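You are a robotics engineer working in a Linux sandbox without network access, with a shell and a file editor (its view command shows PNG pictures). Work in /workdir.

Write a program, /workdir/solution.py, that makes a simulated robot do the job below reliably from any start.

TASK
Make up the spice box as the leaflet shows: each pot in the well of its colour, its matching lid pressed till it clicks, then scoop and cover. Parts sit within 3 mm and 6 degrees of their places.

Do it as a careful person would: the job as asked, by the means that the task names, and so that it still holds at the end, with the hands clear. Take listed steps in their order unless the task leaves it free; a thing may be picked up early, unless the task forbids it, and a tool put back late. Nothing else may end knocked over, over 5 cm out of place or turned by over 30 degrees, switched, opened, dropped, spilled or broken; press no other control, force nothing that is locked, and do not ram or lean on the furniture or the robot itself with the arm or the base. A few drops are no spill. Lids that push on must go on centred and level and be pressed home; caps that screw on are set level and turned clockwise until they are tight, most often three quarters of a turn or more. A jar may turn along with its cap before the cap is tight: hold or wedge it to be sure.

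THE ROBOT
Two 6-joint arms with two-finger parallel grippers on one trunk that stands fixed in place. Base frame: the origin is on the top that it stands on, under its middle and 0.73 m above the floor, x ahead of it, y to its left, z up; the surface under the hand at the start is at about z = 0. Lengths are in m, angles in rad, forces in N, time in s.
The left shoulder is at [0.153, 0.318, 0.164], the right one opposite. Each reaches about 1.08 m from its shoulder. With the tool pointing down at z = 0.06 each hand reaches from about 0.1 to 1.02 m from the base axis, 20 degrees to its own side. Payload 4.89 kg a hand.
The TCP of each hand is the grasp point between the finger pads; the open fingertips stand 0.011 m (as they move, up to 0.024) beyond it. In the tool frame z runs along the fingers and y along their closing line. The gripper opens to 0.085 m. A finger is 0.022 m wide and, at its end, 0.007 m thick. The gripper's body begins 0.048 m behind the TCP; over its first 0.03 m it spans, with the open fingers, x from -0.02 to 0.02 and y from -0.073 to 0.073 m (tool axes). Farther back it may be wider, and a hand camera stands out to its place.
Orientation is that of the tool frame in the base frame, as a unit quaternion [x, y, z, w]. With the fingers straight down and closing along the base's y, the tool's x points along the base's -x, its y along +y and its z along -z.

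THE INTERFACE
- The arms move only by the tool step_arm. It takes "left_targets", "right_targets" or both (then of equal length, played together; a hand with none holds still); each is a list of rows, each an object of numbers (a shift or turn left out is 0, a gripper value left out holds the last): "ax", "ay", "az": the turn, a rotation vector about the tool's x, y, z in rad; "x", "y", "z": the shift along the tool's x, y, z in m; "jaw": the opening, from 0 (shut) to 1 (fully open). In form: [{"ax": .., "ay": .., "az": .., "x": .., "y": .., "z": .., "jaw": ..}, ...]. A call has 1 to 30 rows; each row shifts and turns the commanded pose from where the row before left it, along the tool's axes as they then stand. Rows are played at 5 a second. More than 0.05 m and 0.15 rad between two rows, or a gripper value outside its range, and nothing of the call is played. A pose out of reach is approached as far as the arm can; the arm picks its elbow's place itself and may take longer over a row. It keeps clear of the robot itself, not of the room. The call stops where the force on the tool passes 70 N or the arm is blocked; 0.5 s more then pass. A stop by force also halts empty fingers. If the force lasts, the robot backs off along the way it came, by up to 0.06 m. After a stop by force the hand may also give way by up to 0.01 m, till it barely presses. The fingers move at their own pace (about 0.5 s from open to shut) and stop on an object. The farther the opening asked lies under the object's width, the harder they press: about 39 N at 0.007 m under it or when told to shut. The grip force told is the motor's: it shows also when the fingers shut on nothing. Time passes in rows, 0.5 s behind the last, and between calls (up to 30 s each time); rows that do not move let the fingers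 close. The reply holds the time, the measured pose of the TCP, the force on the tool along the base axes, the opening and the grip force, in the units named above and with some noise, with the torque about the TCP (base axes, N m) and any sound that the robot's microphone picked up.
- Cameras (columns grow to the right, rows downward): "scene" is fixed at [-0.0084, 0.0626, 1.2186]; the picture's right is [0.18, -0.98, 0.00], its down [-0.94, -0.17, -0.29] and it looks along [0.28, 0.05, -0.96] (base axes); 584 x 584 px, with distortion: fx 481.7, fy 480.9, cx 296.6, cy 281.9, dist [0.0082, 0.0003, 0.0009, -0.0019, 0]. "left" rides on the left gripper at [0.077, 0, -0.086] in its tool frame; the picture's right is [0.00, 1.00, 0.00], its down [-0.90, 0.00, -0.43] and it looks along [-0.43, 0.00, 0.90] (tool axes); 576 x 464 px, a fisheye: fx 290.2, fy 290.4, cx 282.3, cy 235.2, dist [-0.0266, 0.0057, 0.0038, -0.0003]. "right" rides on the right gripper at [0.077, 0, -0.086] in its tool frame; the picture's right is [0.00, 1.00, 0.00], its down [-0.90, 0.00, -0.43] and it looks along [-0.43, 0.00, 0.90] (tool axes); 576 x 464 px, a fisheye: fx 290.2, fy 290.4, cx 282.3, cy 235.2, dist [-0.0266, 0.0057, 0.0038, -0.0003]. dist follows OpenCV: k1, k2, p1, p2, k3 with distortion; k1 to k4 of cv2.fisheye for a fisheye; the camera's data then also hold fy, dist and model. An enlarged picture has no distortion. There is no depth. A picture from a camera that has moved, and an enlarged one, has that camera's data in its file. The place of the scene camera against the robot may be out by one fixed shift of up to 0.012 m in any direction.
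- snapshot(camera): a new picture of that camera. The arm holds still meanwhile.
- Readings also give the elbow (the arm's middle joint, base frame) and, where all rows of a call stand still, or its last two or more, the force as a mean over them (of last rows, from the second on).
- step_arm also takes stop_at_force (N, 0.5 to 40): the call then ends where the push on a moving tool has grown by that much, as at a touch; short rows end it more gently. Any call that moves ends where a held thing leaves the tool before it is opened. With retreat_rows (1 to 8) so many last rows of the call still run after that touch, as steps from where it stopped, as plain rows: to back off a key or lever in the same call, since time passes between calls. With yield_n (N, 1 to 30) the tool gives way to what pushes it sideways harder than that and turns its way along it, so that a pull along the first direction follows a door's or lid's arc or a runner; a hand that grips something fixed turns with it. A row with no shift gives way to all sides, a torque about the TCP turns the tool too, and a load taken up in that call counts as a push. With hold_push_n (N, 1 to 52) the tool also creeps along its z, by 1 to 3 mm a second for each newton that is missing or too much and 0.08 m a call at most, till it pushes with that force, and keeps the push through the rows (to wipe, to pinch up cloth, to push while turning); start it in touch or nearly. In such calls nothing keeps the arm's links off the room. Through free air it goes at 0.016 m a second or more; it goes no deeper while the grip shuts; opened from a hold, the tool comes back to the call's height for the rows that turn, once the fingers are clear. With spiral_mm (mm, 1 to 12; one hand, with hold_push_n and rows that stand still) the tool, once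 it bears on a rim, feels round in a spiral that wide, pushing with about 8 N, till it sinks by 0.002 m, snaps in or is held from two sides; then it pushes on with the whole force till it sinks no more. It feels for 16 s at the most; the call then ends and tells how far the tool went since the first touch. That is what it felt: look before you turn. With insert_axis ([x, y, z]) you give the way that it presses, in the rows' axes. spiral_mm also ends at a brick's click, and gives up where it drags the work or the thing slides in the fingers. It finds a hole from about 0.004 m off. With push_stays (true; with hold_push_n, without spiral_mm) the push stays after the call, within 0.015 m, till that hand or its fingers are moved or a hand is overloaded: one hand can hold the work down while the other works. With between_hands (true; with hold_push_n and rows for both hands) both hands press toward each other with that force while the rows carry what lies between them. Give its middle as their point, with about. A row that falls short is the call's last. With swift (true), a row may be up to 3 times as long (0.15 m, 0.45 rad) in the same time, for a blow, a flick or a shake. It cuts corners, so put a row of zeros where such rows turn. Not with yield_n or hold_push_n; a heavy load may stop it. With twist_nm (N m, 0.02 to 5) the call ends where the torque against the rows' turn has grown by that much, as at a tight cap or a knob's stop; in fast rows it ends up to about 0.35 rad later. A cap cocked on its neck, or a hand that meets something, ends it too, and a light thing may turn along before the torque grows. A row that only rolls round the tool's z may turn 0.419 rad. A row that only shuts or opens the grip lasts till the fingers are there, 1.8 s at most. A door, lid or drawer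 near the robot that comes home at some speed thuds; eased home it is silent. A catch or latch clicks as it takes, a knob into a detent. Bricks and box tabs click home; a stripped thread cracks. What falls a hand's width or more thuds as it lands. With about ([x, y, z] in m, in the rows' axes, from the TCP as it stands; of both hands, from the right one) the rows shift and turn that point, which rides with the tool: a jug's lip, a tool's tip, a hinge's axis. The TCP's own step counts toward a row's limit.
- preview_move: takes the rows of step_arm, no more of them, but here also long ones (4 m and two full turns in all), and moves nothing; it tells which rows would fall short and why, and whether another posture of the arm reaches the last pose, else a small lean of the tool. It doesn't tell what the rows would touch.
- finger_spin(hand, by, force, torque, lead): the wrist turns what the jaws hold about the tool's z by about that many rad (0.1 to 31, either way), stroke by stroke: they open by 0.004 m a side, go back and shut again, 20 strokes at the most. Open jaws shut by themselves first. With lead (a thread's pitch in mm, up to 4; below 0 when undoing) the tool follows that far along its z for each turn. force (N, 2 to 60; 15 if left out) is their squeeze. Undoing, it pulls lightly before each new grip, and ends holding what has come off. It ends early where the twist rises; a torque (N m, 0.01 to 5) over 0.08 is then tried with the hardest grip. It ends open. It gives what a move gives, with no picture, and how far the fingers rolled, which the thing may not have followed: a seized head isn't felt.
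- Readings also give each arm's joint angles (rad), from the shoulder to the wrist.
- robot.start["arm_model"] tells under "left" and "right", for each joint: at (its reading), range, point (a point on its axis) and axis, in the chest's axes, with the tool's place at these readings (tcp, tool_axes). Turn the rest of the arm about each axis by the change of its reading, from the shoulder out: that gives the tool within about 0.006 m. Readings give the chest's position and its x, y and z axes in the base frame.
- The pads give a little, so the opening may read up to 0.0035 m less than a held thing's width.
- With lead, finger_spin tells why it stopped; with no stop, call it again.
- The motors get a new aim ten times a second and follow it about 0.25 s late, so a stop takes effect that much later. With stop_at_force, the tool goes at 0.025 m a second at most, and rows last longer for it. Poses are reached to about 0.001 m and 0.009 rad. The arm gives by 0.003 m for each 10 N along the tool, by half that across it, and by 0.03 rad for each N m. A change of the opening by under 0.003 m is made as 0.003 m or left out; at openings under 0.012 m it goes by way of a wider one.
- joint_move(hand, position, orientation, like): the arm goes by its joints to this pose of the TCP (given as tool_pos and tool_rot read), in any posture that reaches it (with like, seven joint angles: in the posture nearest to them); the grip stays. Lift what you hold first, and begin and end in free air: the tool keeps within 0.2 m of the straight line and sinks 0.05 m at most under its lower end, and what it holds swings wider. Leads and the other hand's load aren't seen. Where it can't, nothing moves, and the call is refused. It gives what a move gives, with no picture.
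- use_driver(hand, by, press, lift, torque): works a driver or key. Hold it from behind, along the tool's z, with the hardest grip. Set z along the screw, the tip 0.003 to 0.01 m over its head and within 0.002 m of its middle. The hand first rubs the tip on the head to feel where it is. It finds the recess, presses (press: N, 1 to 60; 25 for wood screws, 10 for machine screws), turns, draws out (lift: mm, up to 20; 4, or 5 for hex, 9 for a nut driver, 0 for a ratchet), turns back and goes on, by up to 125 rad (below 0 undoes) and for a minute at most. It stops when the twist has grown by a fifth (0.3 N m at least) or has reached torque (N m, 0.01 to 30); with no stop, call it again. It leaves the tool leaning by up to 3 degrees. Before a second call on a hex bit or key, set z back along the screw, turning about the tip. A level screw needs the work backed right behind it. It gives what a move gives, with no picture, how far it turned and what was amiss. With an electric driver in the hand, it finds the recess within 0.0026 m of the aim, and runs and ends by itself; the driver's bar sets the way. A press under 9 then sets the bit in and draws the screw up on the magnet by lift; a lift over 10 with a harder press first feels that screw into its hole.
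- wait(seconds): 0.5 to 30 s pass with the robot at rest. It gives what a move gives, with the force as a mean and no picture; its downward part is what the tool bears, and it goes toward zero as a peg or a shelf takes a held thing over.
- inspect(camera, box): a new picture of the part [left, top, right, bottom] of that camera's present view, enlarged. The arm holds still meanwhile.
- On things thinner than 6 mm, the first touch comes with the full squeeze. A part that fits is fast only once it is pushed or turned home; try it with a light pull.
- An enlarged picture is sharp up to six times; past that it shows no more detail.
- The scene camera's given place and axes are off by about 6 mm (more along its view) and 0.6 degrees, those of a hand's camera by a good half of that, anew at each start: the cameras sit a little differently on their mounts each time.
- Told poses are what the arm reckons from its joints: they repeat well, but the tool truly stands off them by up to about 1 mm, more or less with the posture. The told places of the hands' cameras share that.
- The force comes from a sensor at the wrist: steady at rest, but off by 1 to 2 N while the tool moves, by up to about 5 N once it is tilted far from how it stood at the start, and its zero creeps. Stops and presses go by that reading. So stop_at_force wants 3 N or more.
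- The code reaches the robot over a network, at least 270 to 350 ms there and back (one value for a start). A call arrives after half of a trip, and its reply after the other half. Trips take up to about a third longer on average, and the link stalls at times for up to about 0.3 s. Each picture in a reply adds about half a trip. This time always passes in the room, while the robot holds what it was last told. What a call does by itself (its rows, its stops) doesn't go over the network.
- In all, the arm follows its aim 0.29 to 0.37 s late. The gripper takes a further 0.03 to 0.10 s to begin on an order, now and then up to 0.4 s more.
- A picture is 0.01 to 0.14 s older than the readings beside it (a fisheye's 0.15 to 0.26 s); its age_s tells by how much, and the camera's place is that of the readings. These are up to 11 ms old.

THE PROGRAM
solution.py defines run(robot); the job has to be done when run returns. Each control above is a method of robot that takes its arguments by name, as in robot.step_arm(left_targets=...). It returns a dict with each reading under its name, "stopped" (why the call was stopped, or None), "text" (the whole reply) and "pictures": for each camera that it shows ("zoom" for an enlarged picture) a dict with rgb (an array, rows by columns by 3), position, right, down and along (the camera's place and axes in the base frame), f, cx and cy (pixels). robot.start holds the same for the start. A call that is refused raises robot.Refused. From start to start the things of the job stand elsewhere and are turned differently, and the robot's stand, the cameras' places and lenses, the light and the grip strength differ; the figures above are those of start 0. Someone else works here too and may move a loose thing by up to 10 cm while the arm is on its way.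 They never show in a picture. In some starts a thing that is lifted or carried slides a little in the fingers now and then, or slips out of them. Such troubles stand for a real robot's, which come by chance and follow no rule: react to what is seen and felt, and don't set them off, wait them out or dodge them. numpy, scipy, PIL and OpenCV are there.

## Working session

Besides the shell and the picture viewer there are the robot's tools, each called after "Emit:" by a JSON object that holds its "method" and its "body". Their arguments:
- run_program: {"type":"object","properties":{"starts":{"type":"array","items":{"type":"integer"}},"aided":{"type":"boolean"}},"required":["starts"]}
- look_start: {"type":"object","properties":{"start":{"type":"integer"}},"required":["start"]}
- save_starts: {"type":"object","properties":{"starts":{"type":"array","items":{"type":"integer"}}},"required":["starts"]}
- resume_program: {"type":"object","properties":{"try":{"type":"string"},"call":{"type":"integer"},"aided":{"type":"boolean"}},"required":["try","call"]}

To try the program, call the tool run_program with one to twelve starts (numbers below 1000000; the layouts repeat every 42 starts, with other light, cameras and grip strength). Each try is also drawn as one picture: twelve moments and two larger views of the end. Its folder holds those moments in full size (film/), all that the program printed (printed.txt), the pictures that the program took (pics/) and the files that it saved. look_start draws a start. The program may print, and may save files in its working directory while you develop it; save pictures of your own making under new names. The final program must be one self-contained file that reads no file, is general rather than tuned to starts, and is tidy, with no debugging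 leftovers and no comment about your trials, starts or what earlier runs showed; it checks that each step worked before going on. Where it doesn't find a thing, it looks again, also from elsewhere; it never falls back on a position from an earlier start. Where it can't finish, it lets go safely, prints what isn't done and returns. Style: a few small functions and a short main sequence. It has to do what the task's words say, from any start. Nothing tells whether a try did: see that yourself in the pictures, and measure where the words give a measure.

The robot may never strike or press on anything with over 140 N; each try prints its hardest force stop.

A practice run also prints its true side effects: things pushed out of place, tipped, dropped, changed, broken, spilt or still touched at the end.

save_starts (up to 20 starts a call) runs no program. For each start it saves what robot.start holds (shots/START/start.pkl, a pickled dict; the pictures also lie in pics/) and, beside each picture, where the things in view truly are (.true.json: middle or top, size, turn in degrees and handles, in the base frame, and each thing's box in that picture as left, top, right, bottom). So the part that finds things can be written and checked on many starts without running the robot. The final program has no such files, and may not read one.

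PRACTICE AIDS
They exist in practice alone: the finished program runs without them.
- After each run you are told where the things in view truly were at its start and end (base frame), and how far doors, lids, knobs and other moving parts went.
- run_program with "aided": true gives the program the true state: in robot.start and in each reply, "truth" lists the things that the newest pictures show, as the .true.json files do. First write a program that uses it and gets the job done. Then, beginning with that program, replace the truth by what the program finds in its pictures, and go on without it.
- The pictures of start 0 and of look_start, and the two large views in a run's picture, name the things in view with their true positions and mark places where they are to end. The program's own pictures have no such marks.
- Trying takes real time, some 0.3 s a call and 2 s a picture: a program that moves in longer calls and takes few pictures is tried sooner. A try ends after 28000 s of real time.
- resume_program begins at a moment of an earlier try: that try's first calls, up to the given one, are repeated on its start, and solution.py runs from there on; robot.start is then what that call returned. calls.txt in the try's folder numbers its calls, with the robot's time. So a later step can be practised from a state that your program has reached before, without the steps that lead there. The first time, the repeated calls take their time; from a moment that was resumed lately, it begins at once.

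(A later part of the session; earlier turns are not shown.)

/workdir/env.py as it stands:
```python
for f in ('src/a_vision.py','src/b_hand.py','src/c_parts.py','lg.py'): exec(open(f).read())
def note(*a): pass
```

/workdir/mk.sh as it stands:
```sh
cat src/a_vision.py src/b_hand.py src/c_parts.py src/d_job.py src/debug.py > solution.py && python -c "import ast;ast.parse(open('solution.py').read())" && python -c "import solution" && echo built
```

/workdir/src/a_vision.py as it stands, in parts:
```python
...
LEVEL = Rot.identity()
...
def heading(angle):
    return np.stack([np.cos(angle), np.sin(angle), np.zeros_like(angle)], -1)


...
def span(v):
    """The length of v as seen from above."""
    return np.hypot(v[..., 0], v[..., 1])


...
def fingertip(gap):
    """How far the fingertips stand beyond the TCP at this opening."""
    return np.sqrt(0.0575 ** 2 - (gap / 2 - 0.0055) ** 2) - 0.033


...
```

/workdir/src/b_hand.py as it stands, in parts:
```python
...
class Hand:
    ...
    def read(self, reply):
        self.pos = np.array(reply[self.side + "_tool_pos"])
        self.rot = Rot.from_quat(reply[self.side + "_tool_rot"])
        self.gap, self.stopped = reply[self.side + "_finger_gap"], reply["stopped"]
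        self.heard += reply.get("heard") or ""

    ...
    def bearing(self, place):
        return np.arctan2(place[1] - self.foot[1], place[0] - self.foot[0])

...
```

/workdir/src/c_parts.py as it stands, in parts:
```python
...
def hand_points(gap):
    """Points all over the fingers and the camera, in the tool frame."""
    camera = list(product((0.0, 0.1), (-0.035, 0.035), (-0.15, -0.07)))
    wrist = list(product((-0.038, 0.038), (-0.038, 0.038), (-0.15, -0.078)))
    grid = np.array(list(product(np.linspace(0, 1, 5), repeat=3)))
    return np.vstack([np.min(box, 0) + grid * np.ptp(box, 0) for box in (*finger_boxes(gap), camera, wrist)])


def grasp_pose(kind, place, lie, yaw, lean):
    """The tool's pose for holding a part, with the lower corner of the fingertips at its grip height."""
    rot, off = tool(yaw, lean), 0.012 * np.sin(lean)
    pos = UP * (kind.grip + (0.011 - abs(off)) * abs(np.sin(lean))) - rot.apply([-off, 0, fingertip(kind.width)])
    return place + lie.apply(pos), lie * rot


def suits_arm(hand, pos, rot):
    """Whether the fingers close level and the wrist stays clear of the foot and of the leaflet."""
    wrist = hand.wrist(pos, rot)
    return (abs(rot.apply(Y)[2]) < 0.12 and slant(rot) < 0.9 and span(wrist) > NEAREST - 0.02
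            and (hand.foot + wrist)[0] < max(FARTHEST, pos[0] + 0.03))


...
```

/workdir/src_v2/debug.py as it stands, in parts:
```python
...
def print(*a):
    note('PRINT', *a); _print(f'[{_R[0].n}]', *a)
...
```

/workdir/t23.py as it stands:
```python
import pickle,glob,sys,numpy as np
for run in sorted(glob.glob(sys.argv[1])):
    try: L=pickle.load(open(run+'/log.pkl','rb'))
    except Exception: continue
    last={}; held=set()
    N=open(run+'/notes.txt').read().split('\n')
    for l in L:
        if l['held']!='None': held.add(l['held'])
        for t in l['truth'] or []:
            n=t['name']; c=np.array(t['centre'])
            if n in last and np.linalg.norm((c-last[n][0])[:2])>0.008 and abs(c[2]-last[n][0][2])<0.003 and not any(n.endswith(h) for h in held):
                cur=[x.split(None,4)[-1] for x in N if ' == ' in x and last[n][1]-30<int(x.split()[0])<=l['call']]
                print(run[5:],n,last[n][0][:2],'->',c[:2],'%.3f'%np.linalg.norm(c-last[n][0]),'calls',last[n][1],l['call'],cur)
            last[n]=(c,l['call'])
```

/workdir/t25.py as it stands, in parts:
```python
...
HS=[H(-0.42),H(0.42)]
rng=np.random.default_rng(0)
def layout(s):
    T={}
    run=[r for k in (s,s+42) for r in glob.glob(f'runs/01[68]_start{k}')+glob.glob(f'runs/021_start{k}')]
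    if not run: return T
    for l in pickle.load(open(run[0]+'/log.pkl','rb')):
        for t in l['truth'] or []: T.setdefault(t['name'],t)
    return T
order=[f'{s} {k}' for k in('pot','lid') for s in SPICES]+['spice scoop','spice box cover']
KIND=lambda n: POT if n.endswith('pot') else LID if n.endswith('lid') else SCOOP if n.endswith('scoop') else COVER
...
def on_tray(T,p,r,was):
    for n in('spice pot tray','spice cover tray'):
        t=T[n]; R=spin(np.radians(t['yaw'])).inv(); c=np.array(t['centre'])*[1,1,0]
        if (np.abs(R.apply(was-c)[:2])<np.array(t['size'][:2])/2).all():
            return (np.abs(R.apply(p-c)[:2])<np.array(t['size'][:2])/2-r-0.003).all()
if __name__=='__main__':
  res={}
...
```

View /workdir/v/a.png

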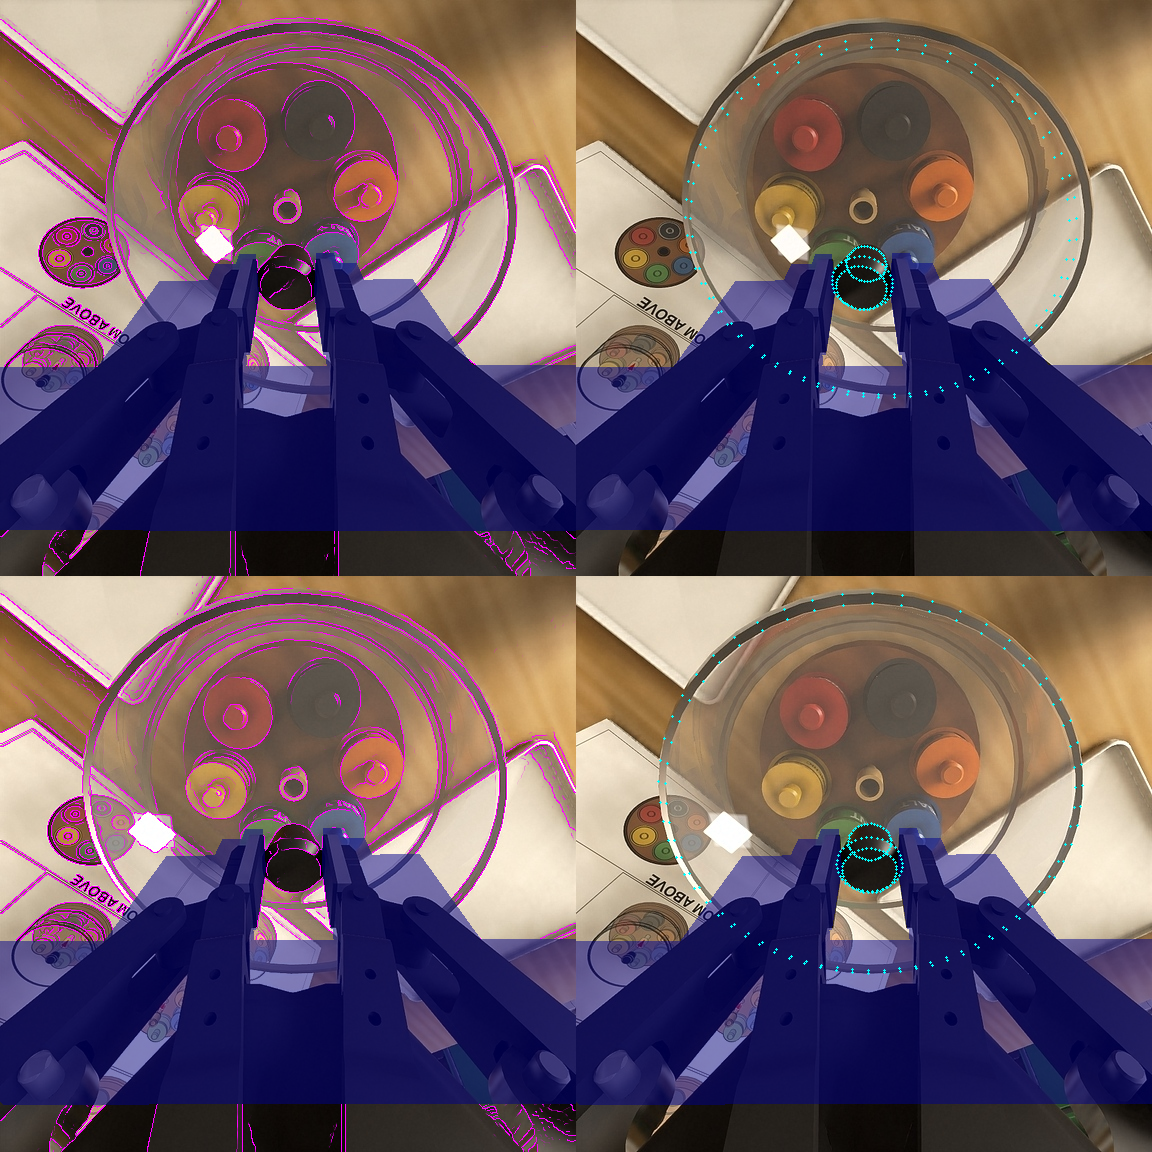

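```bash
cd /workdir && sh mk.sh && cat ev.py
```

```text
built
import sys,glob
for f in sorted(glob.glob(f'runs/{sys.argv[1]}_start*/notes.txt')):
    L=open(f).read().split('\n')
    for i,l in enumerate(L):
        if 'PRINT' in l and 'made up' not in l and 'not where it was' not in l and 'stopped stopped' not in l:
            print('--',f.split('/')[1]); print('\n'.join(x[:130] for x in L[max(i-int(sys.argv[2]),0):i+1]))
```

Emit:
{"method": "run_program", "body": {"starts": [54,61,87,88,89,90,91,92], "aided": true}}

```text
start 54: the program ran to its end; ended at 880 s after 465 calls; force stops 0; side effects: none; picture: runs/025_start54/film.png
truly, at the start (base frame, m): spice box base middle [0.348, -0.057, 0.013], turned -85.0 degrees; chilli pot middle [0.385, 0.222, 0.024], turned -93.0 degrees; turmeric pot middle [0.305, 0.313, 0.024], turned -93.0 degrees; mint pot middle [0.381, 0.135, 0.024], turned -93.0 degrees; salt pot middle [0.296, 0.139, 0.024], turned -93.0 degrees; cumin pot middle [0.3, 0.226, 0.024], turned -93.0 degrees; pepper pot middle [0.39, 0.309, 0.024], turned -93.0 degrees; spice scoop middle [0.46, 0.218, 0.034], turned -93.0 degrees; spice box cover middle [0.369, -0.354, 0.05], turned -94.0 degrees; chilli lid middle [0.214, 0.231, 0.016], turned -93.0 degrees; turmeric lid middle [0.201, -0.431, 0.016], turned -94.0 degrees; mint lid middle [0.212, -0.257, 0.016], turned -94.0 degrees; salt lid middle [0.219, 0.317, 0.016], turned -93.0 degrees; cumin lid middle [0.21, 0.144, 0.016], turned -93.0 degrees; pepper lid middle [0.207, -0.344, 0.016], turned -94.0 degrees; spice box leaflet middle [0.626, -0.05, 0.133], turned -92.0 degrees
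truly, at the end (base frame, m): spice box base middle [0.349, -0.057, 0.013], turned -85.0 degrees; chilli pot middle [0.355, -0.124, 0.028], turned -166.0 degrees; turmeric pot middle [0.41, -0.085, 0.028], turned -116.0 degrees; mint pot middle [0.405, -0.018, 0.028], turned -104.0 degrees; salt pot middle [0.343, 0.009, 0.028], turned -46.0 degrees; cumin pot middle [0.288, -0.029, 0.028], turned -117.0 degrees; pepper pot middle [0.295, -0.094, 0.028], turned -140.0 degrees; spice scoop middle [0.349, -0.056, 0.038], turned -138.0 degrees; spice box cover middle [0.349, -0.056, 0.054], turned -54.0 degrees; chilli lid middle [0.355, -0.124, 0.055], turned 167.0 degrees; turmeric lid middle [0.41, -0.085, 0.054], turned 29.0 degrees; mint lid middle [0.405, -0.018, 0.054], turned -24.0 degrees; salt lid middle [0.343, 0.009, 0.055], turned -25.0 degrees; cumin lid middle [0.288, -0.029, 0.054], turned -95.0 degrees; pepper lid middle [0.294, -0.095, 0.055], turned -135.0 degrees; spice cover tray middle [0.328, -0.351, 0.006], turned -94.0 degrees
[465] The spice box is made up.
calls 465 pictures 141 time 879.7

start 61: the program ran to its end; ended at 884 s after 468 calls; force stops 0; side effects: none; picture: runs/025_start61/film.png
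truly, at the start (base frame, m): spice box base middle [0.373, -0.122, 0.013], turned -85.0 degrees; chilli pot middle [0.386, 0.192, 0.024], turned -98.0 degrees; turmeric pot middle [0.314, 0.291, 0.024], turned -98.0 degrees; mint pot middle [0.373, 0.106, 0.024], turned -98.0 degrees; salt pot middle [0.289, 0.118, 0.024], turned -98.0 degrees; cumin pot middle [0.302, 0.204, 0.024], turned -98.0 degrees; pepper pot middle [0.399, 0.278, 0.024], turned -98.0 degrees; spice scoop middle [0.46, 0.181, 0.034], turned -98.0 degrees; spice box cover middle [0.362, -0.403, 0.05], turned -85.0 degrees; chilli lid middle [0.217, 0.217, 0.016], turned -98.0 degrees; turmeric lid middle [0.208, -0.505, 0.016], turned -85.0 degrees; mint lid middle [0.193, -0.331, 0.016], turned -85.0 degrees; salt lid middle [0.229, 0.303, 0.016], turned -98.0 degrees; cumin lid middle [0.204, 0.131, 0.016], turned -98.0 degrees; pepper lid middle [0.2, -0.418, 0.016], turned -85.0 degrees; spice box leaflet middle [0.627, -0.118, 0.133], turned -89.0 degrees
truly, at the end (base frame, m): spice box base middle [0.374, -0.122, 0.013], turned -85.0 degrees; chilli pot middle [0.38, -0.19, 0.028], turned -163.0 degrees; turmeric pot middle [0.435, -0.15, 0.028], turned -113.0 degrees; mint pot middle [0.429, -0.083, 0.028], turned -107.0 degrees; salt pot middle [0.368, -0.056, 0.028], turned -51.0 degrees; cumin pot middle [0.314, -0.095, 0.028], turned -120.0 degrees; pepper pot middle [0.32, -0.161, 0.028], turned -142.0 degrees; spice scoop middle [0.373, -0.121, 0.038], turned -134.0 degrees; spice box cover middle [0.373, -0.121, 0.054], turned -44.0 degrees; chilli lid middle [0.38, -0.19, 0.054], turned -108.0 degrees; turmeric lid middle [0.435, -0.15, 0.054], turned 32.0 degrees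; mint lid middle [0.429, -0.083, 0.054], turned -31.0 degrees; salt lid middle [0.368, -0.056, 0.054], turned -31.0 degrees; cumin lid middle [0.314, -0.095, 0.054], turned -99.0 degrees; pepper lid middle [0.32, -0.161, 0.054], turned 50.0 degrees; spice cover tray middle [0.321, -0.407, 0.006], turned -85.0 degrees
[468] The spice box is made up.
calls 468 pictures 147 time 883.5

start 87: the program ran to its end; ended at 864 s after 475 calls; force stops 0; side effects: none; picture: runs/025_start87/film.png
truly, at the start (base frame, m): spice box base middle [0.366, -0.11, 0.013], turned -85.0 degrees; chilli pot middle [0.398, 0.166, 0.024], turned -93.0 degrees; turmeric pot middle [0.318, 0.258, 0.024], turned -93.0 degrees; mint pot middle [0.393, 0.079, 0.024], turned -93.0 degrees; salt pot middle [0.308, 0.084, 0.024], turned -93.0 degrees; cumin pot middle [0.313, 0.171, 0.024], turned -93.0 degrees; pepper pot middle [0.403, 0.253, 0.024], turned -93.0 degrees; spice scoop middle [0.473, 0.162, 0.034], turned -93.0 degrees; spice box cover middle [0.362, -0.425, 0.05], turned -101.0 degrees; chilli lid middle [0.227, 0.176, 0.016], turned -93.0 degrees; turmeric lid middle [0.187, -0.481, 0.016], turned -101.0 degrees; mint lid middle [0.219, -0.31, 0.016], turned -101.0 degrees; salt lid middle [0.232, 0.263, 0.016], turned -93.0 degrees; cumin lid middle [0.222, 0.09, 0.016], turned -93.0 degrees; pepper lid middle [0.203, -0.395, 0.016], turned -101.0 degrees; spice box leaflet middle [0.625, -0.11, 0.133], turned -90.0 degrees
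truly, at the end (base frame, m): spice box base middle [0.367, -0.11, 0.013], turned -85.0 degrees; chilli pot middle [0.373, -0.178, 0.028], turned -164.0 degrees; turmeric pot middle [0.428, -0.138, 0.028], turned -118.0 degrees; mint pot middle [0.422, -0.071, 0.028], turned -102.0 degrees; salt pot middle [0.362, -0.044, 0.028], turned -44.0 degrees; cumin pot middle [0.306, -0.083, 0.028], turned -113.0 degrees; pepper pot middle [0.312, -0.147, 0.028], turned -133.0 degrees; spice scoop middle [0.366, -0.11, 0.038], turned -122.0 degrees; spice box cover middle [0.367, -0.11, 0.054], turned -54.0 degrees; chilli lid middle [0.373, -0.178, 0.054], turned -100.0 degrees; turmeric lid middle [0.428, -0.138, 0.055], turned 29.0 degrees; mint lid middle [0.422, -0.071, 0.054], turned -31.0 degrees; salt lid middle [0.362, -0.044, 0.054], turned -20.0 degrees; cumin lid middle [0.306, -0.083, 0.054], turned -94.0 degrees; pepper lid middle [0.312, -0.147, 0.054], turned 41.0 degrees; spice cover tray middle [0.322, -0.417, 0.006], turned -101.0 degrees
[475] The spice box is made up.
calls 475 pictures 147 time 863.5

start 88: the program ran to its end; ended at 920 s after 519 calls; force stops 0; side effects: none; picture: runs/025_start88/film.png
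truly, at the start (base frame, m): spice box base middle [0.343, -0.08, 0.013], turned -90.0 degrees; chilli pot middle [0.401, 0.233, 0.024], turned -93.0 degrees; turmeric pot middle [0.321, 0.324, 0.024], turned -93.0 degrees; mint pot middle [0.397, 0.146, 0.024], turned -93.0 degrees; salt pot middle [0.312, 0.15, 0.024], turned -93.0 degrees; cumin pot middle [0.316, 0.237, 0.024], turned -93.0 degrees; pepper pot middle [0.406, 0.319, 0.024], turned -93.0 degrees; spice scoop middle [0.476, 0.229, 0.034], turned -93.0 degrees; spice box cover middle [0.375, -0.369, 0.05], turned -93.0 degrees; chilli lid middle [0.23, 0.242, 0.016], turned -93.0 degrees; turmeric lid middle [0.209, -0.449, 0.016], turned -93.0 degrees; mint lid middle [0.217, -0.275, 0.016], turned -93.0 degrees; salt lid middle [0.235, 0.329, 0.016], turned -93.0 degrees; cumin lid middle [0.226, 0.155, 0.016], turned -93.0 degrees; pepper lid middle [0.213, -0.362, 0.016], turned -93.0 degrees; spice box leaflet middle [0.625, -0.06, 0.133], turned -90.0 degrees
truly, at the end (base frame, m): spice box base middle [0.344, -0.08, 0.013], turned -90.0 degrees; chilli pot middle [0.344, -0.148, 0.028], turned -68.0 degrees; turmeric pot middle [0.402, -0.114, 0.028], turned -115.0 degrees; mint pot middle [0.403, -0.047, 0.028], turned -108.0 degrees; salt pot middle [0.344, -0.014, 0.028], turned -58.0 degrees; cumin pot middle [0.286, -0.046, 0.028], turned -127.0 degrees; pepper pot middle [0.287, -0.112, 0.028], turned -144.0 degrees; spice scoop middle [0.343, -0.079, 0.038], turned -133.0 degrees; spice box cover middle [0.344, -0.079, 0.054], turned -52.0 degrees; chilli lid middle [0.344, -0.148, 0.054], turned 159.0 degrees; turmeric lid middle [0.402, -0.114, 0.055], turned 20.0 degrees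; mint lid middle [0.403, -0.047, 0.054], turned -28.0 degrees; salt lid middle [0.344, -0.014, 0.054], turned -33.0 degrees; cumin lid middle [0.286, -0.046, 0.054], turned -100.0 degrees; pepper lid middle [0.287, -0.112, 0.054], turned 44.0 degrees; spice cover tray middle [0.334, -0.367, 0.006], turned -93.0 degrees
[183] the cumin pot is not where it was
[519] The spice box is made up.
calls 519 pictures 177 time 920.1

start 89: the program ran to its end; ended at 897 s after 491 calls; force stops 0; side effects: none; picture: runs/025_start89/film.png
truly, at the start (base frame, m): spice box base middle [0.34, -0.06, 0.013], turned -90.0 degrees; chilli pot middle [0.394, 0.211, 0.024], turned -89.0 degrees; turmeric pot middle [0.308, 0.296, 0.024], turned -89.0 degrees; mint pot middle [0.396, 0.124, 0.024], turned -89.0 degrees; salt pot middle [0.311, 0.122, 0.024], turned -89.0 degrees; cumin pot middle [0.309, 0.209, 0.024], turned -89.0 degrees; pepper pot middle [0.393, 0.298, 0.024], turned -89.0 degrees; spice scoop middle [0.469, 0.212, 0.034], turned -89.0 degrees; spice box cover middle [0.372, -0.334, 0.05], turned -93.0 degrees; chilli lid middle [0.223, 0.207, 0.016], turned -89.0 degrees; turmeric lid middle [0.206, -0.414, 0.016], turned -93.0 degrees; mint lid middle [0.214, -0.24, 0.016], turned -93.0 degrees; salt lid middle [0.222, 0.294, 0.016], turned -89.0 degrees; cumin lid middle [0.225, 0.12, 0.016], turned -89.0 degrees; pepper lid middle [0.21, -0.327, 0.016], turned -93.0 degrees; spice box leaflet middle [0.63, -0.079, 0.133], turned -89.0 degrees
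truly, at the end (base frame, m): spice box base middle [0.341, -0.06, 0.013], turned -90.0 degrees; chilli pot middle [0.34, -0.128, 0.028], turned -67.0 degrees; turmeric pot middle [0.4, -0.094, 0.028], turned -118.0 degrees; mint pot middle [0.399, -0.026, 0.028], turned -92.0 degrees; salt pot middle [0.341, 0.006, 0.028], turned -50.0 degrees; cumin pot middle [0.283, -0.028, 0.028], turned -112.0 degrees; pepper pot middle [0.282, -0.093, 0.028], turned -135.0 degrees; spice scoop middle [0.341, -0.06, 0.038], turned -122.0 degrees; spice box cover middle [0.341, -0.06, 0.054], turned -55.0 degrees; chilli lid middle [0.34, -0.128, 0.054], turned -99.0 degrees; turmeric lid middle [0.4, -0.094, 0.055], turned 32.0 degrees; mint lid middle [0.399, -0.026, 0.054], turned -26.0 degrees; salt lid middle [0.341, 0.006, 0.054], turned -17.0 degrees; cumin lid middle [0.283, -0.028, 0.054], turned -95.0 degrees; pepper lid middle [0.282, -0.093, 0.054], turned 45.0 degrees; spice cover tray middle [0.331, -0.333, 0.006], turned -93.0 degrees
[84] the mint pot is not where it was
[491] The spice box is made up.
calls 491 pictures 179 time 896.4

start 90: the program ran to its end; ended at 861 s after 468 calls; force stops 0; side effects: none; picture: runs/025_start90/film.png
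truly, at the start (base frame, m): spice box base middle [0.364, -0.083, 0.013], turned -85.0 degrees; chilli pot middle [0.385, 0.227, 0.024], turned -94.0 degrees; turmeric pot middle [0.307, 0.319, 0.024], turned -94.0 degrees; mint pot middle [0.379, 0.14, 0.024], turned -94.0 degrees; salt pot middle [0.295, 0.146, 0.024], turned -94.0 degrees; cumin pot middle [0.301, 0.232, 0.024], turned -94.0 degrees; pepper pot middle [0.392, 0.313, 0.024], turned -94.0 degrees; spice scoop middle [0.46, 0.221, 0.034], turned -94.0 degrees; spice box cover middle [0.373, -0.361, 0.05], turned -89.0 degrees; chilli lid middle [0.215, 0.238, 0.016], turned -94.0 degrees; turmeric lid middle [0.212, -0.45, 0.016], turned -89.0 degrees; mint lid middle [0.21, -0.276, 0.016], turned -89.0 degrees; salt lid middle [0.221, 0.325, 0.016], turned -94.0 degrees; cumin lid middle [0.209, 0.152, 0.016], turned -94.0 degrees; pepper lid middle [0.211, -0.363, 0.016], turned -89.0 degrees; spice box leaflet middle [0.63, -0.052, 0.133], turned -90.0 degrees
truly, at the end (base frame, m): spice box base middle [0.364, -0.083, 0.013], turned -85.0 degrees; chilli pot middle [0.371, -0.15, 0.028], turned -162.0 degrees; turmeric pot middle [0.425, -0.11, 0.028], turned -112.0 degrees; mint pot middle [0.42, -0.044, 0.028], turned -105.0 degrees; salt pot middle [0.359, -0.017, 0.028], turned -48.0 degrees; cumin pot middle [0.303, -0.056, 0.028], turned -119.0 degrees; pepper pot middle [0.311, -0.122, 0.028], turned -142.0 degrees; spice scoop middle [0.364, -0.082, 0.038], turned -128.0 degrees; spice box cover middle [0.364, -0.083, 0.054], turned -52.0 degrees; chilli lid middle [0.371, -0.15, 0.054], turned -16.0 degrees; turmeric lid middle [0.425, -0.11, 0.054], turned 23.0 degrees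; mint lid middle [0.42, -0.044, 0.055], turned -27.0 degrees; salt lid middle [0.359, -0.017, 0.054], turned -29.0 degrees; cumin lid middle [0.303, -0.056, 0.054], turned -96.0 degrees; pepper lid middle [0.311, -0.122, 0.054], turned 45.0 degrees; spice cover tray middle [0.332, -0.362, 0.006], turned -89.0 degrees
[468] The spice box is made up.
calls 468 pictures 142 time 860.6

start 91: the program ran to its end; ended at 1128 s after 608 calls; force stops 0; side effects: none; picture: runs/025_start91/film.png
truly, at the start (base frame, m): spice box base middle [0.354, -0.055, 0.013], turned -86.0 degrees; chilli pot middle [0.389, 0.23, 0.024], turned -90.0 degrees; turmeric pot middle [0.303, 0.316, 0.024], turned -90.0 degrees; mint pot middle [0.389, 0.143, 0.024], turned -90.0 degrees; salt pot middle [0.304, 0.142, 0.024], turned -90.0 degrees; cumin pot middle [0.304, 0.229, 0.024], turned -90.0 degrees; pepper pot middle [0.388, 0.317, 0.024], turned -90.0 degrees; spice scoop middle [0.464, 0.23, 0.034], turned -90.0 degrees; spice box cover middle [0.356, -0.352, 0.05], turned -78.0 degrees; chilli lid middle [0.218, 0.229, 0.016], turned -90.0 degrees; turmeric lid middle [0.215, -0.47, 0.016], turned -78.0 degrees; mint lid middle [0.18, -0.299, 0.016], turned -78.0 degrees; salt lid middle [0.217, 0.316, 0.016], turned -90.0 degrees; cumin lid middle [0.218, 0.142, 0.016], turned -90.0 degrees; pepper lid middle [0.198, -0.385, 0.016], turned -78.0 degrees; spice box leaflet middle [0.615, -0.06, 0.133], turned -91.0 degrees
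truly, at the end (base frame, m): spice box base middle [0.355, -0.055, 0.013], turned -86.0 degrees; chilli pot middle [0.36, -0.122, 0.028], turned -165.0 degrees; turmeric pot middle [0.416, -0.084, 0.028], turned -157.0 degrees; mint pot middle [0.411, -0.017, 0.028], turned -105.0 degrees; salt pot middle [0.351, 0.011, 0.028], turned -43.0 degrees; cumin pot middle [0.295, -0.026, 0.028], turned -114.0 degrees; pepper pot middle [0.3, -0.091, 0.028], turned -137.0 degrees; spice scoop middle [0.355, -0.054, 0.038], turned -124.0 degrees; spice box cover middle [0.355, -0.054, 0.054], turned -40.0 degrees; chilli lid middle [0.36, -0.122, 0.054], turned -10.0 degrees; turmeric lid middle [0.416, -0.084, 0.055], turned 35.0 degrees; mint lid middle [0.411, -0.017, 0.054], turned -22.0 degrees; salt lid middle [0.351, 0.011, 0.054], turned 159.0 degrees; cumin lid middle [0.295, -0.026, 0.054], turned -94.0 degrees; pepper lid middle [0.3, -0.091, 0.054], turned 60.0 degrees; spice cover tray middle [0.316, -0.36, 0.006], turned -78.0 degrees
[92] the mint pot did not go in
[116] stopped stopped in row 14 (left hand): the held thing left the tool; the commanded pose is now the measured one
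[117] the turmeric pot has left the fingers
[379] the pepper lid is not where it was
[397] there is no room to hold the pepper lid
[415] there is no room to hold the pepper lid
[434] there is no room to hold the pepper lid
[608] The spice box is made up.
calls 608 pictures 250 time 1128.0

start 92: the program ran to its end; ended at 935 s after 507 calls; force stops 0; side effects: none; picture: runs/025_start92/film.png
truly, at the start (base frame, m): spice box base middle [0.34, -0.06, 0.013], turned -90.0 degrees; chilli pot middle [0.391, 0.222, 0.024], turned -88.0 degrees; turmeric pot middle [0.302, 0.306, 0.024], turned -88.0 degrees; mint pot middle [0.394, 0.136, 0.024], turned -88.0 degrees; salt pot middle [0.31, 0.132, 0.024], turned -88.0 degrees; cumin pot middle [0.306, 0.219, 0.024], turned -88.0 degrees; pepper pot middle [0.387, 0.309, 0.024], turned -88.0 degrees; spice scoop middle [0.466, 0.225, 0.034], turned -88.0 degrees; spice box cover middle [0.356, -0.345, 0.05], turned -95.0 degrees; chilli lid middle [0.22, 0.215, 0.016], turned -88.0 degrees; turmeric lid middle [0.186, -0.416, 0.016], turned -95.0 degrees; mint lid middle [0.203, -0.243, 0.016], turned -95.0 degrees; salt lid middle [0.217, 0.302, 0.016], turned -88.0 degrees; cumin lid middle [0.224, 0.129, 0.016], turned -88.0 degrees; pepper lid middle [0.195, -0.33, 0.016], turned -95.0 degrees; spice box leaflet middle [0.627, -0.048, 0.133], turned -92.0 degrees
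truly, at the end (base frame, m): spice box base middle [0.341, -0.06, 0.013], turned -90.0 degrees; chilli pot middle [0.341, -0.128, 0.028], turned -67.0 degrees; turmeric pot middle [0.4, -0.093, 0.028], turned -113.0 degrees; mint pot middle [0.399, -0.026, 0.028], turned -100.0 degrees; salt pot middle [0.341, 0.006, 0.028], turned -49.0 degrees; cumin pot middle [0.282, -0.028, 0.028], turned -112.0 degrees; pepper pot middle [0.283, -0.093, 0.028], turned -140.0 degrees; spice scoop middle [0.34, -0.06, 0.038], turned -138.0 degrees; spice box cover middle [0.342, -0.06, 0.054], turned -56.0 degrees; chilli lid middle [0.34, -0.128, 0.055], turned -98.0 degrees; turmeric lid middle [0.4, -0.093, 0.055], turned 31.0 degrees; mint lid middle [0.399, -0.026, 0.054], turned -25.0 degrees; salt lid middle [0.341, 0.006, 0.054], turned -17.0 degrees; cumin lid middle [0.282, -0.028, 0.054], turned -107.0 degrees; pepper lid middle [0.283, -0.093, 0.054], turned -61.0 degrees; spice cover tray middle [0.315, -0.341, 0.006], turned -95.0 degrees
[353] the cumin lid is not where it was
[507] The spice box is made up.
calls 507 pictures 174 time 935.1
```

```bash
cd /workdir && sed -n '/== pepper lid/,/== cumin lid/p' runs/025_start91/notes.txt | awk '!/examine/ || ($NF>0.6 && (/cover/ || /-0\.[34]/))'; python t23.py 'runs/025*'; grep -B8 -A8 "did not go in" runs/025_start91/notes.txt
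```

```text
 371 p147  672.0 == pepper lid
 374 p147  679.2 pose pepper lid [14.5 25.0]
 376 p148  682.7 examine lid [0.1975 -0.3850 0.0035] 0.936
 379 p149  689.2 PRINT the pepper lid is not where it was
 387 p155  694.5 examine lid [0.2105 -0.3579 0.0037] 0.946
 388 p156  694.5 examine lid [0.2105 -0.3579 0.0036] 0.916
 389 p157  694.5 examine lid [0.2105 -0.3579 0.0036] 0.900
 390 p158  694.5 examine lid [0.2105 -0.3579 0.0037] 0.916
 391 p159  694.5 examine lid [0.2105 -0.3579 0.0036] 0.887
 394 p162  694.5 examine lid [0.2106 -0.3579 0.0035] 0.896
 397 p165  694.5 examine cover [0.3560 -0.3523 0.0047] 0.758
 397 p165  694.5 PRINT there is no room to hold the pepper lid
 404 p171  729.8 examine lid [0.4786 -0.4689 -0.0390] 0.424 57.252
 405 p172  729.8 examine lid [0.4889 -0.4769 -0.0582] 0.428 57.149
 406 p173  729.8 examine lid [0.2109 -0.3579 0.0038] 0.876
 407 p174  729.8 examine lid [0.2109 -0.3579 0.0039] 0.879
 408 p175  729.8 examine lid [0.2108 -0.3579 0.0038] 0.878
 412 p179  729.8 examine lid [0.2110 -0.3578 0.0038] 0.882
 415 p182  729.8 examine cover [0.3563 -0.3522 0.0048] 0.782
 415 p182  729.8 PRINT there is no room to hold the pepper lid
 422 p188  765.2 examine lid [0.2108 -0.3580 0.0037] 0.852
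 423 p189  765.2 examine lid [0.2108 -0.3580 0.0036] 0.856
 424 p190  765.2 examine lid [0.2108 -0.3580 0.0036] 0.880
 425 p191  765.2 examine lid [0.4805 -0.4724 -0.0455] 0.434 57.346
 426 p192  765.2 examine lid [0.2108 -0.3580 0.0039] 0.886
 431 p197  765.2 examine lid [0.2109 -0.3580 0.0040] 0.872
 434 p200  765.2 examine cover [0.3562 -0.3524 0.0046] 0.785
 434 p200  765.2 PRINT there is no room to hold the pepper lid
 441 p206  800.9 examine lid [0.2107 -0.3576 0.0039] 0.877
 442 p207  800.9 examine lid [0.2105 -0.3576 0.0039] 0.883
 443 p208  800.9 examine lid [0.4741 -0.4672 -0.0338] 0.428 57.373
 444 p209  800.9 examine lid [0.2107 -0.3575 0.0039] 0.874
 445 p210  800.9 examine lid [0.2096 -0.3573 0.0041] 0.608 8.098
 451 p216  800.9 examine lid [0.2107 -0.3576 0.0039] 0.878
 454 p219  800.9 examine cover [0.3560 -0.3519 0.0048] 0.777
 455 p219  800.9 pose pepper lid [7.5 20.0]
 457 p220  840.5 examine lid [0.2108 -0.3577 0.0036] 0.943
 460 p221  847.0 examine lid [0.2111 -0.3574 0.0036] 0.942
 463 p221  853.9 grip 0.018 [-0.0004 0.0003 -0.0002]
 464 p221  853.9 pose pepper lid [144.0 20.0]
 467 p222  863.5 track_base [0.0010 -0.0013 0.0000] 0.571
 468 p223  863.5 mouth [-1.5 0.4 0.0] 0.942
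 469 p224  863.5 held [-0.2 -0.6 0.1] [0.8 0.3] 0.910
 474 p224  876.2 seated True [0.1 0.3 0.9] 
 485 p225  897.8 press 35 snap [0.4 0.4 -0.9]
 487 p225  900.6 == cumin lid
025_start88 cumin pot [0.316 0.237] -> [0.367 0.24 ] 0.051 calls 180 183 ['pepper pot', 'cumin pot']
025_start89 mint pot [0.396 0.124] -> [0.456 0.143] 0.063 calls 81 84 ['mint pot']
025_start91 turmeric pot [0.303 0.316] -> [0.35  0.161] 0.162 calls 110 120 ['turmeric pot']
025_start91 pepper lid [ 0.198 -0.385] -> [ 0.211 -0.358] 0.030 calls 376 379 ['pepper lid']
025_start92 cumin lid [0.224 0.129] -> [0.288 0.143] 0.066 calls 350 353 ['cumin lid']
  77 p56   125.8 examine pot [0.3898 0.1427 0.0042] 0.987
  80 p57   131.7 examine pot [0.3899 0.1425 0.0040] 1.020
  83 p57   138.7 grip 0.052 [-0.0002 -0.0000 -0.0010]
  84 p57   138.7 pose mint pot [-51.3 0.0]
  87 p58   144.5 track_base [-0.0004 -0.0002 0.0000] 0.848
  88 p59   144.5 mouth [0.6 -0.1 0.0] 0.862
  89 p60   144.5 held [0.4 0.1 0.8] [-0.0 0.1] 0.943
  92 p60   155.8 seated True [0.1 -0.2 4.3] 
  92 p60   155.8 PRINT the mint pot did not go in
  93 p60   155.8 pose mint pot [-51.3 0.0]
  96 p61   159.9 track_base [0.0005 -0.0001 0.0000] 0.850
  97 p62   159.9 mouth [0.3 -0.0 0.0] 0.808
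  98 p63   159.9 held [0.1 -0.1 -4.5] [0.0 0.1] 0.924
 101 p63   172.2 seated True [-0.0 -0.3 0.0] 
 104 p64   175.4 examine pot [0.4103 -0.0171 0.0081] 0.905
 104 p64   175.4 == turmeric pot
 105 p64   175.4 pose turmeric pot [-30.5 0.0]
```

```bash
cd /workdir && cat > t28.py <<'E'
exec(open('t25.py').read().split("if __name__")[0])
def boxes2(gap):
    tip, pad = fingertip(gap), gap / 2
    boxes = [(0.0115, (pad, pad + 0.008), (tip - 0.038, tip)),
             (0.0140, (pad + 0.005, pad + 0.016), (tip - 0.040, tip - 0.013)),
             (0.0200, (pad + 0.002, pad + 0.030), (-0.048, tip - 0.034)),
             (0.0200, (0.0, min(pad + 0.042, 0.073)), (-0.060, -0.045))]
    return np.array([list(product((-x, x), np.multiply(y, s), z)) for x, y, z in boxes for s in (1, -1)])
def best(n,P,gap,step=7.5):
    k=KIND(n); h=HS[0]; pts=hand_points(gap); out=(-1,0,0)
    others=[(P[m],KIND(m).bulk) for m in P if m!=n and span(P[m]-P[n])<0.2]
    for turn,lean in product(np.radians(np.arange(-90,91,step)),np.radians([0,*range(10,50,5)])):
        pos,rot=grasp_pose(k,P[n],LEVEL,h.bearing(P[n])+turn,lean)
        if not suits_arm(h,pos,rot): continue
        w=pos+rot.apply(pts)
        out=max(out,(min(np.maximum(span(w-at)-r,w[:,2]-at[2]-hh).min() for at,b in others for r,hh in b),np.degrees(turn),np.degrees(lean)))
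    return out
cases=[]
for s in range(20):
    T=layout(s)
    for i,n in enumerate(order[:-1]):
        P={m:np.r_[T[m]['centre'][:2],0.004] for m in order[i:]}
        if P[n][1]>0: continue
        got=0
        for _ in range(2000):
            p=P[n]+heading(rng.uniform(0,7))*rng.uniform(0.03,0.1)
            if not on_tray(T,p,0.026,P[n]) or any(span(p-P[m])<KIND(m).radius+0.026+0.010 for m in P if m!=n): continue
            if span(p-P['spice box cover'])>0.107+0.026+0.02: continue
            Q=dict(P); Q[n]=p; cases.append((n,Q)); got+=1
            if got==3: break
old=finger_boxes
for name,fb,gap in (('now',old,.034),('narrow body',boxes2,.034),('narrow body, gap 28',boxes2,.028)):
    finger_boxes=fb
    r=np.array([best(n,Q,gap) for n,Q in cases]); print(name,len(r),(np.percentile(r[:,0],[0,2,5,10,25,50])*1e3).round(1),(r[:,0]<0.001).mean().round(2),flush=True)
E
time python t28.py
```

```text
now 180 [-1.2 -0.4  1.   2.6  7.6 15.5] 0.05
narrow body 180 [-1.2 -0.4  1.   2.6  7.6 15.5] 0.05
narrow body, gap 28 180 [-1.5 -0.3  0.7  2.7  9.3 16.8] 0.06
real	0m14.174s
user	0m13.660s
sys	0m0.431s
```

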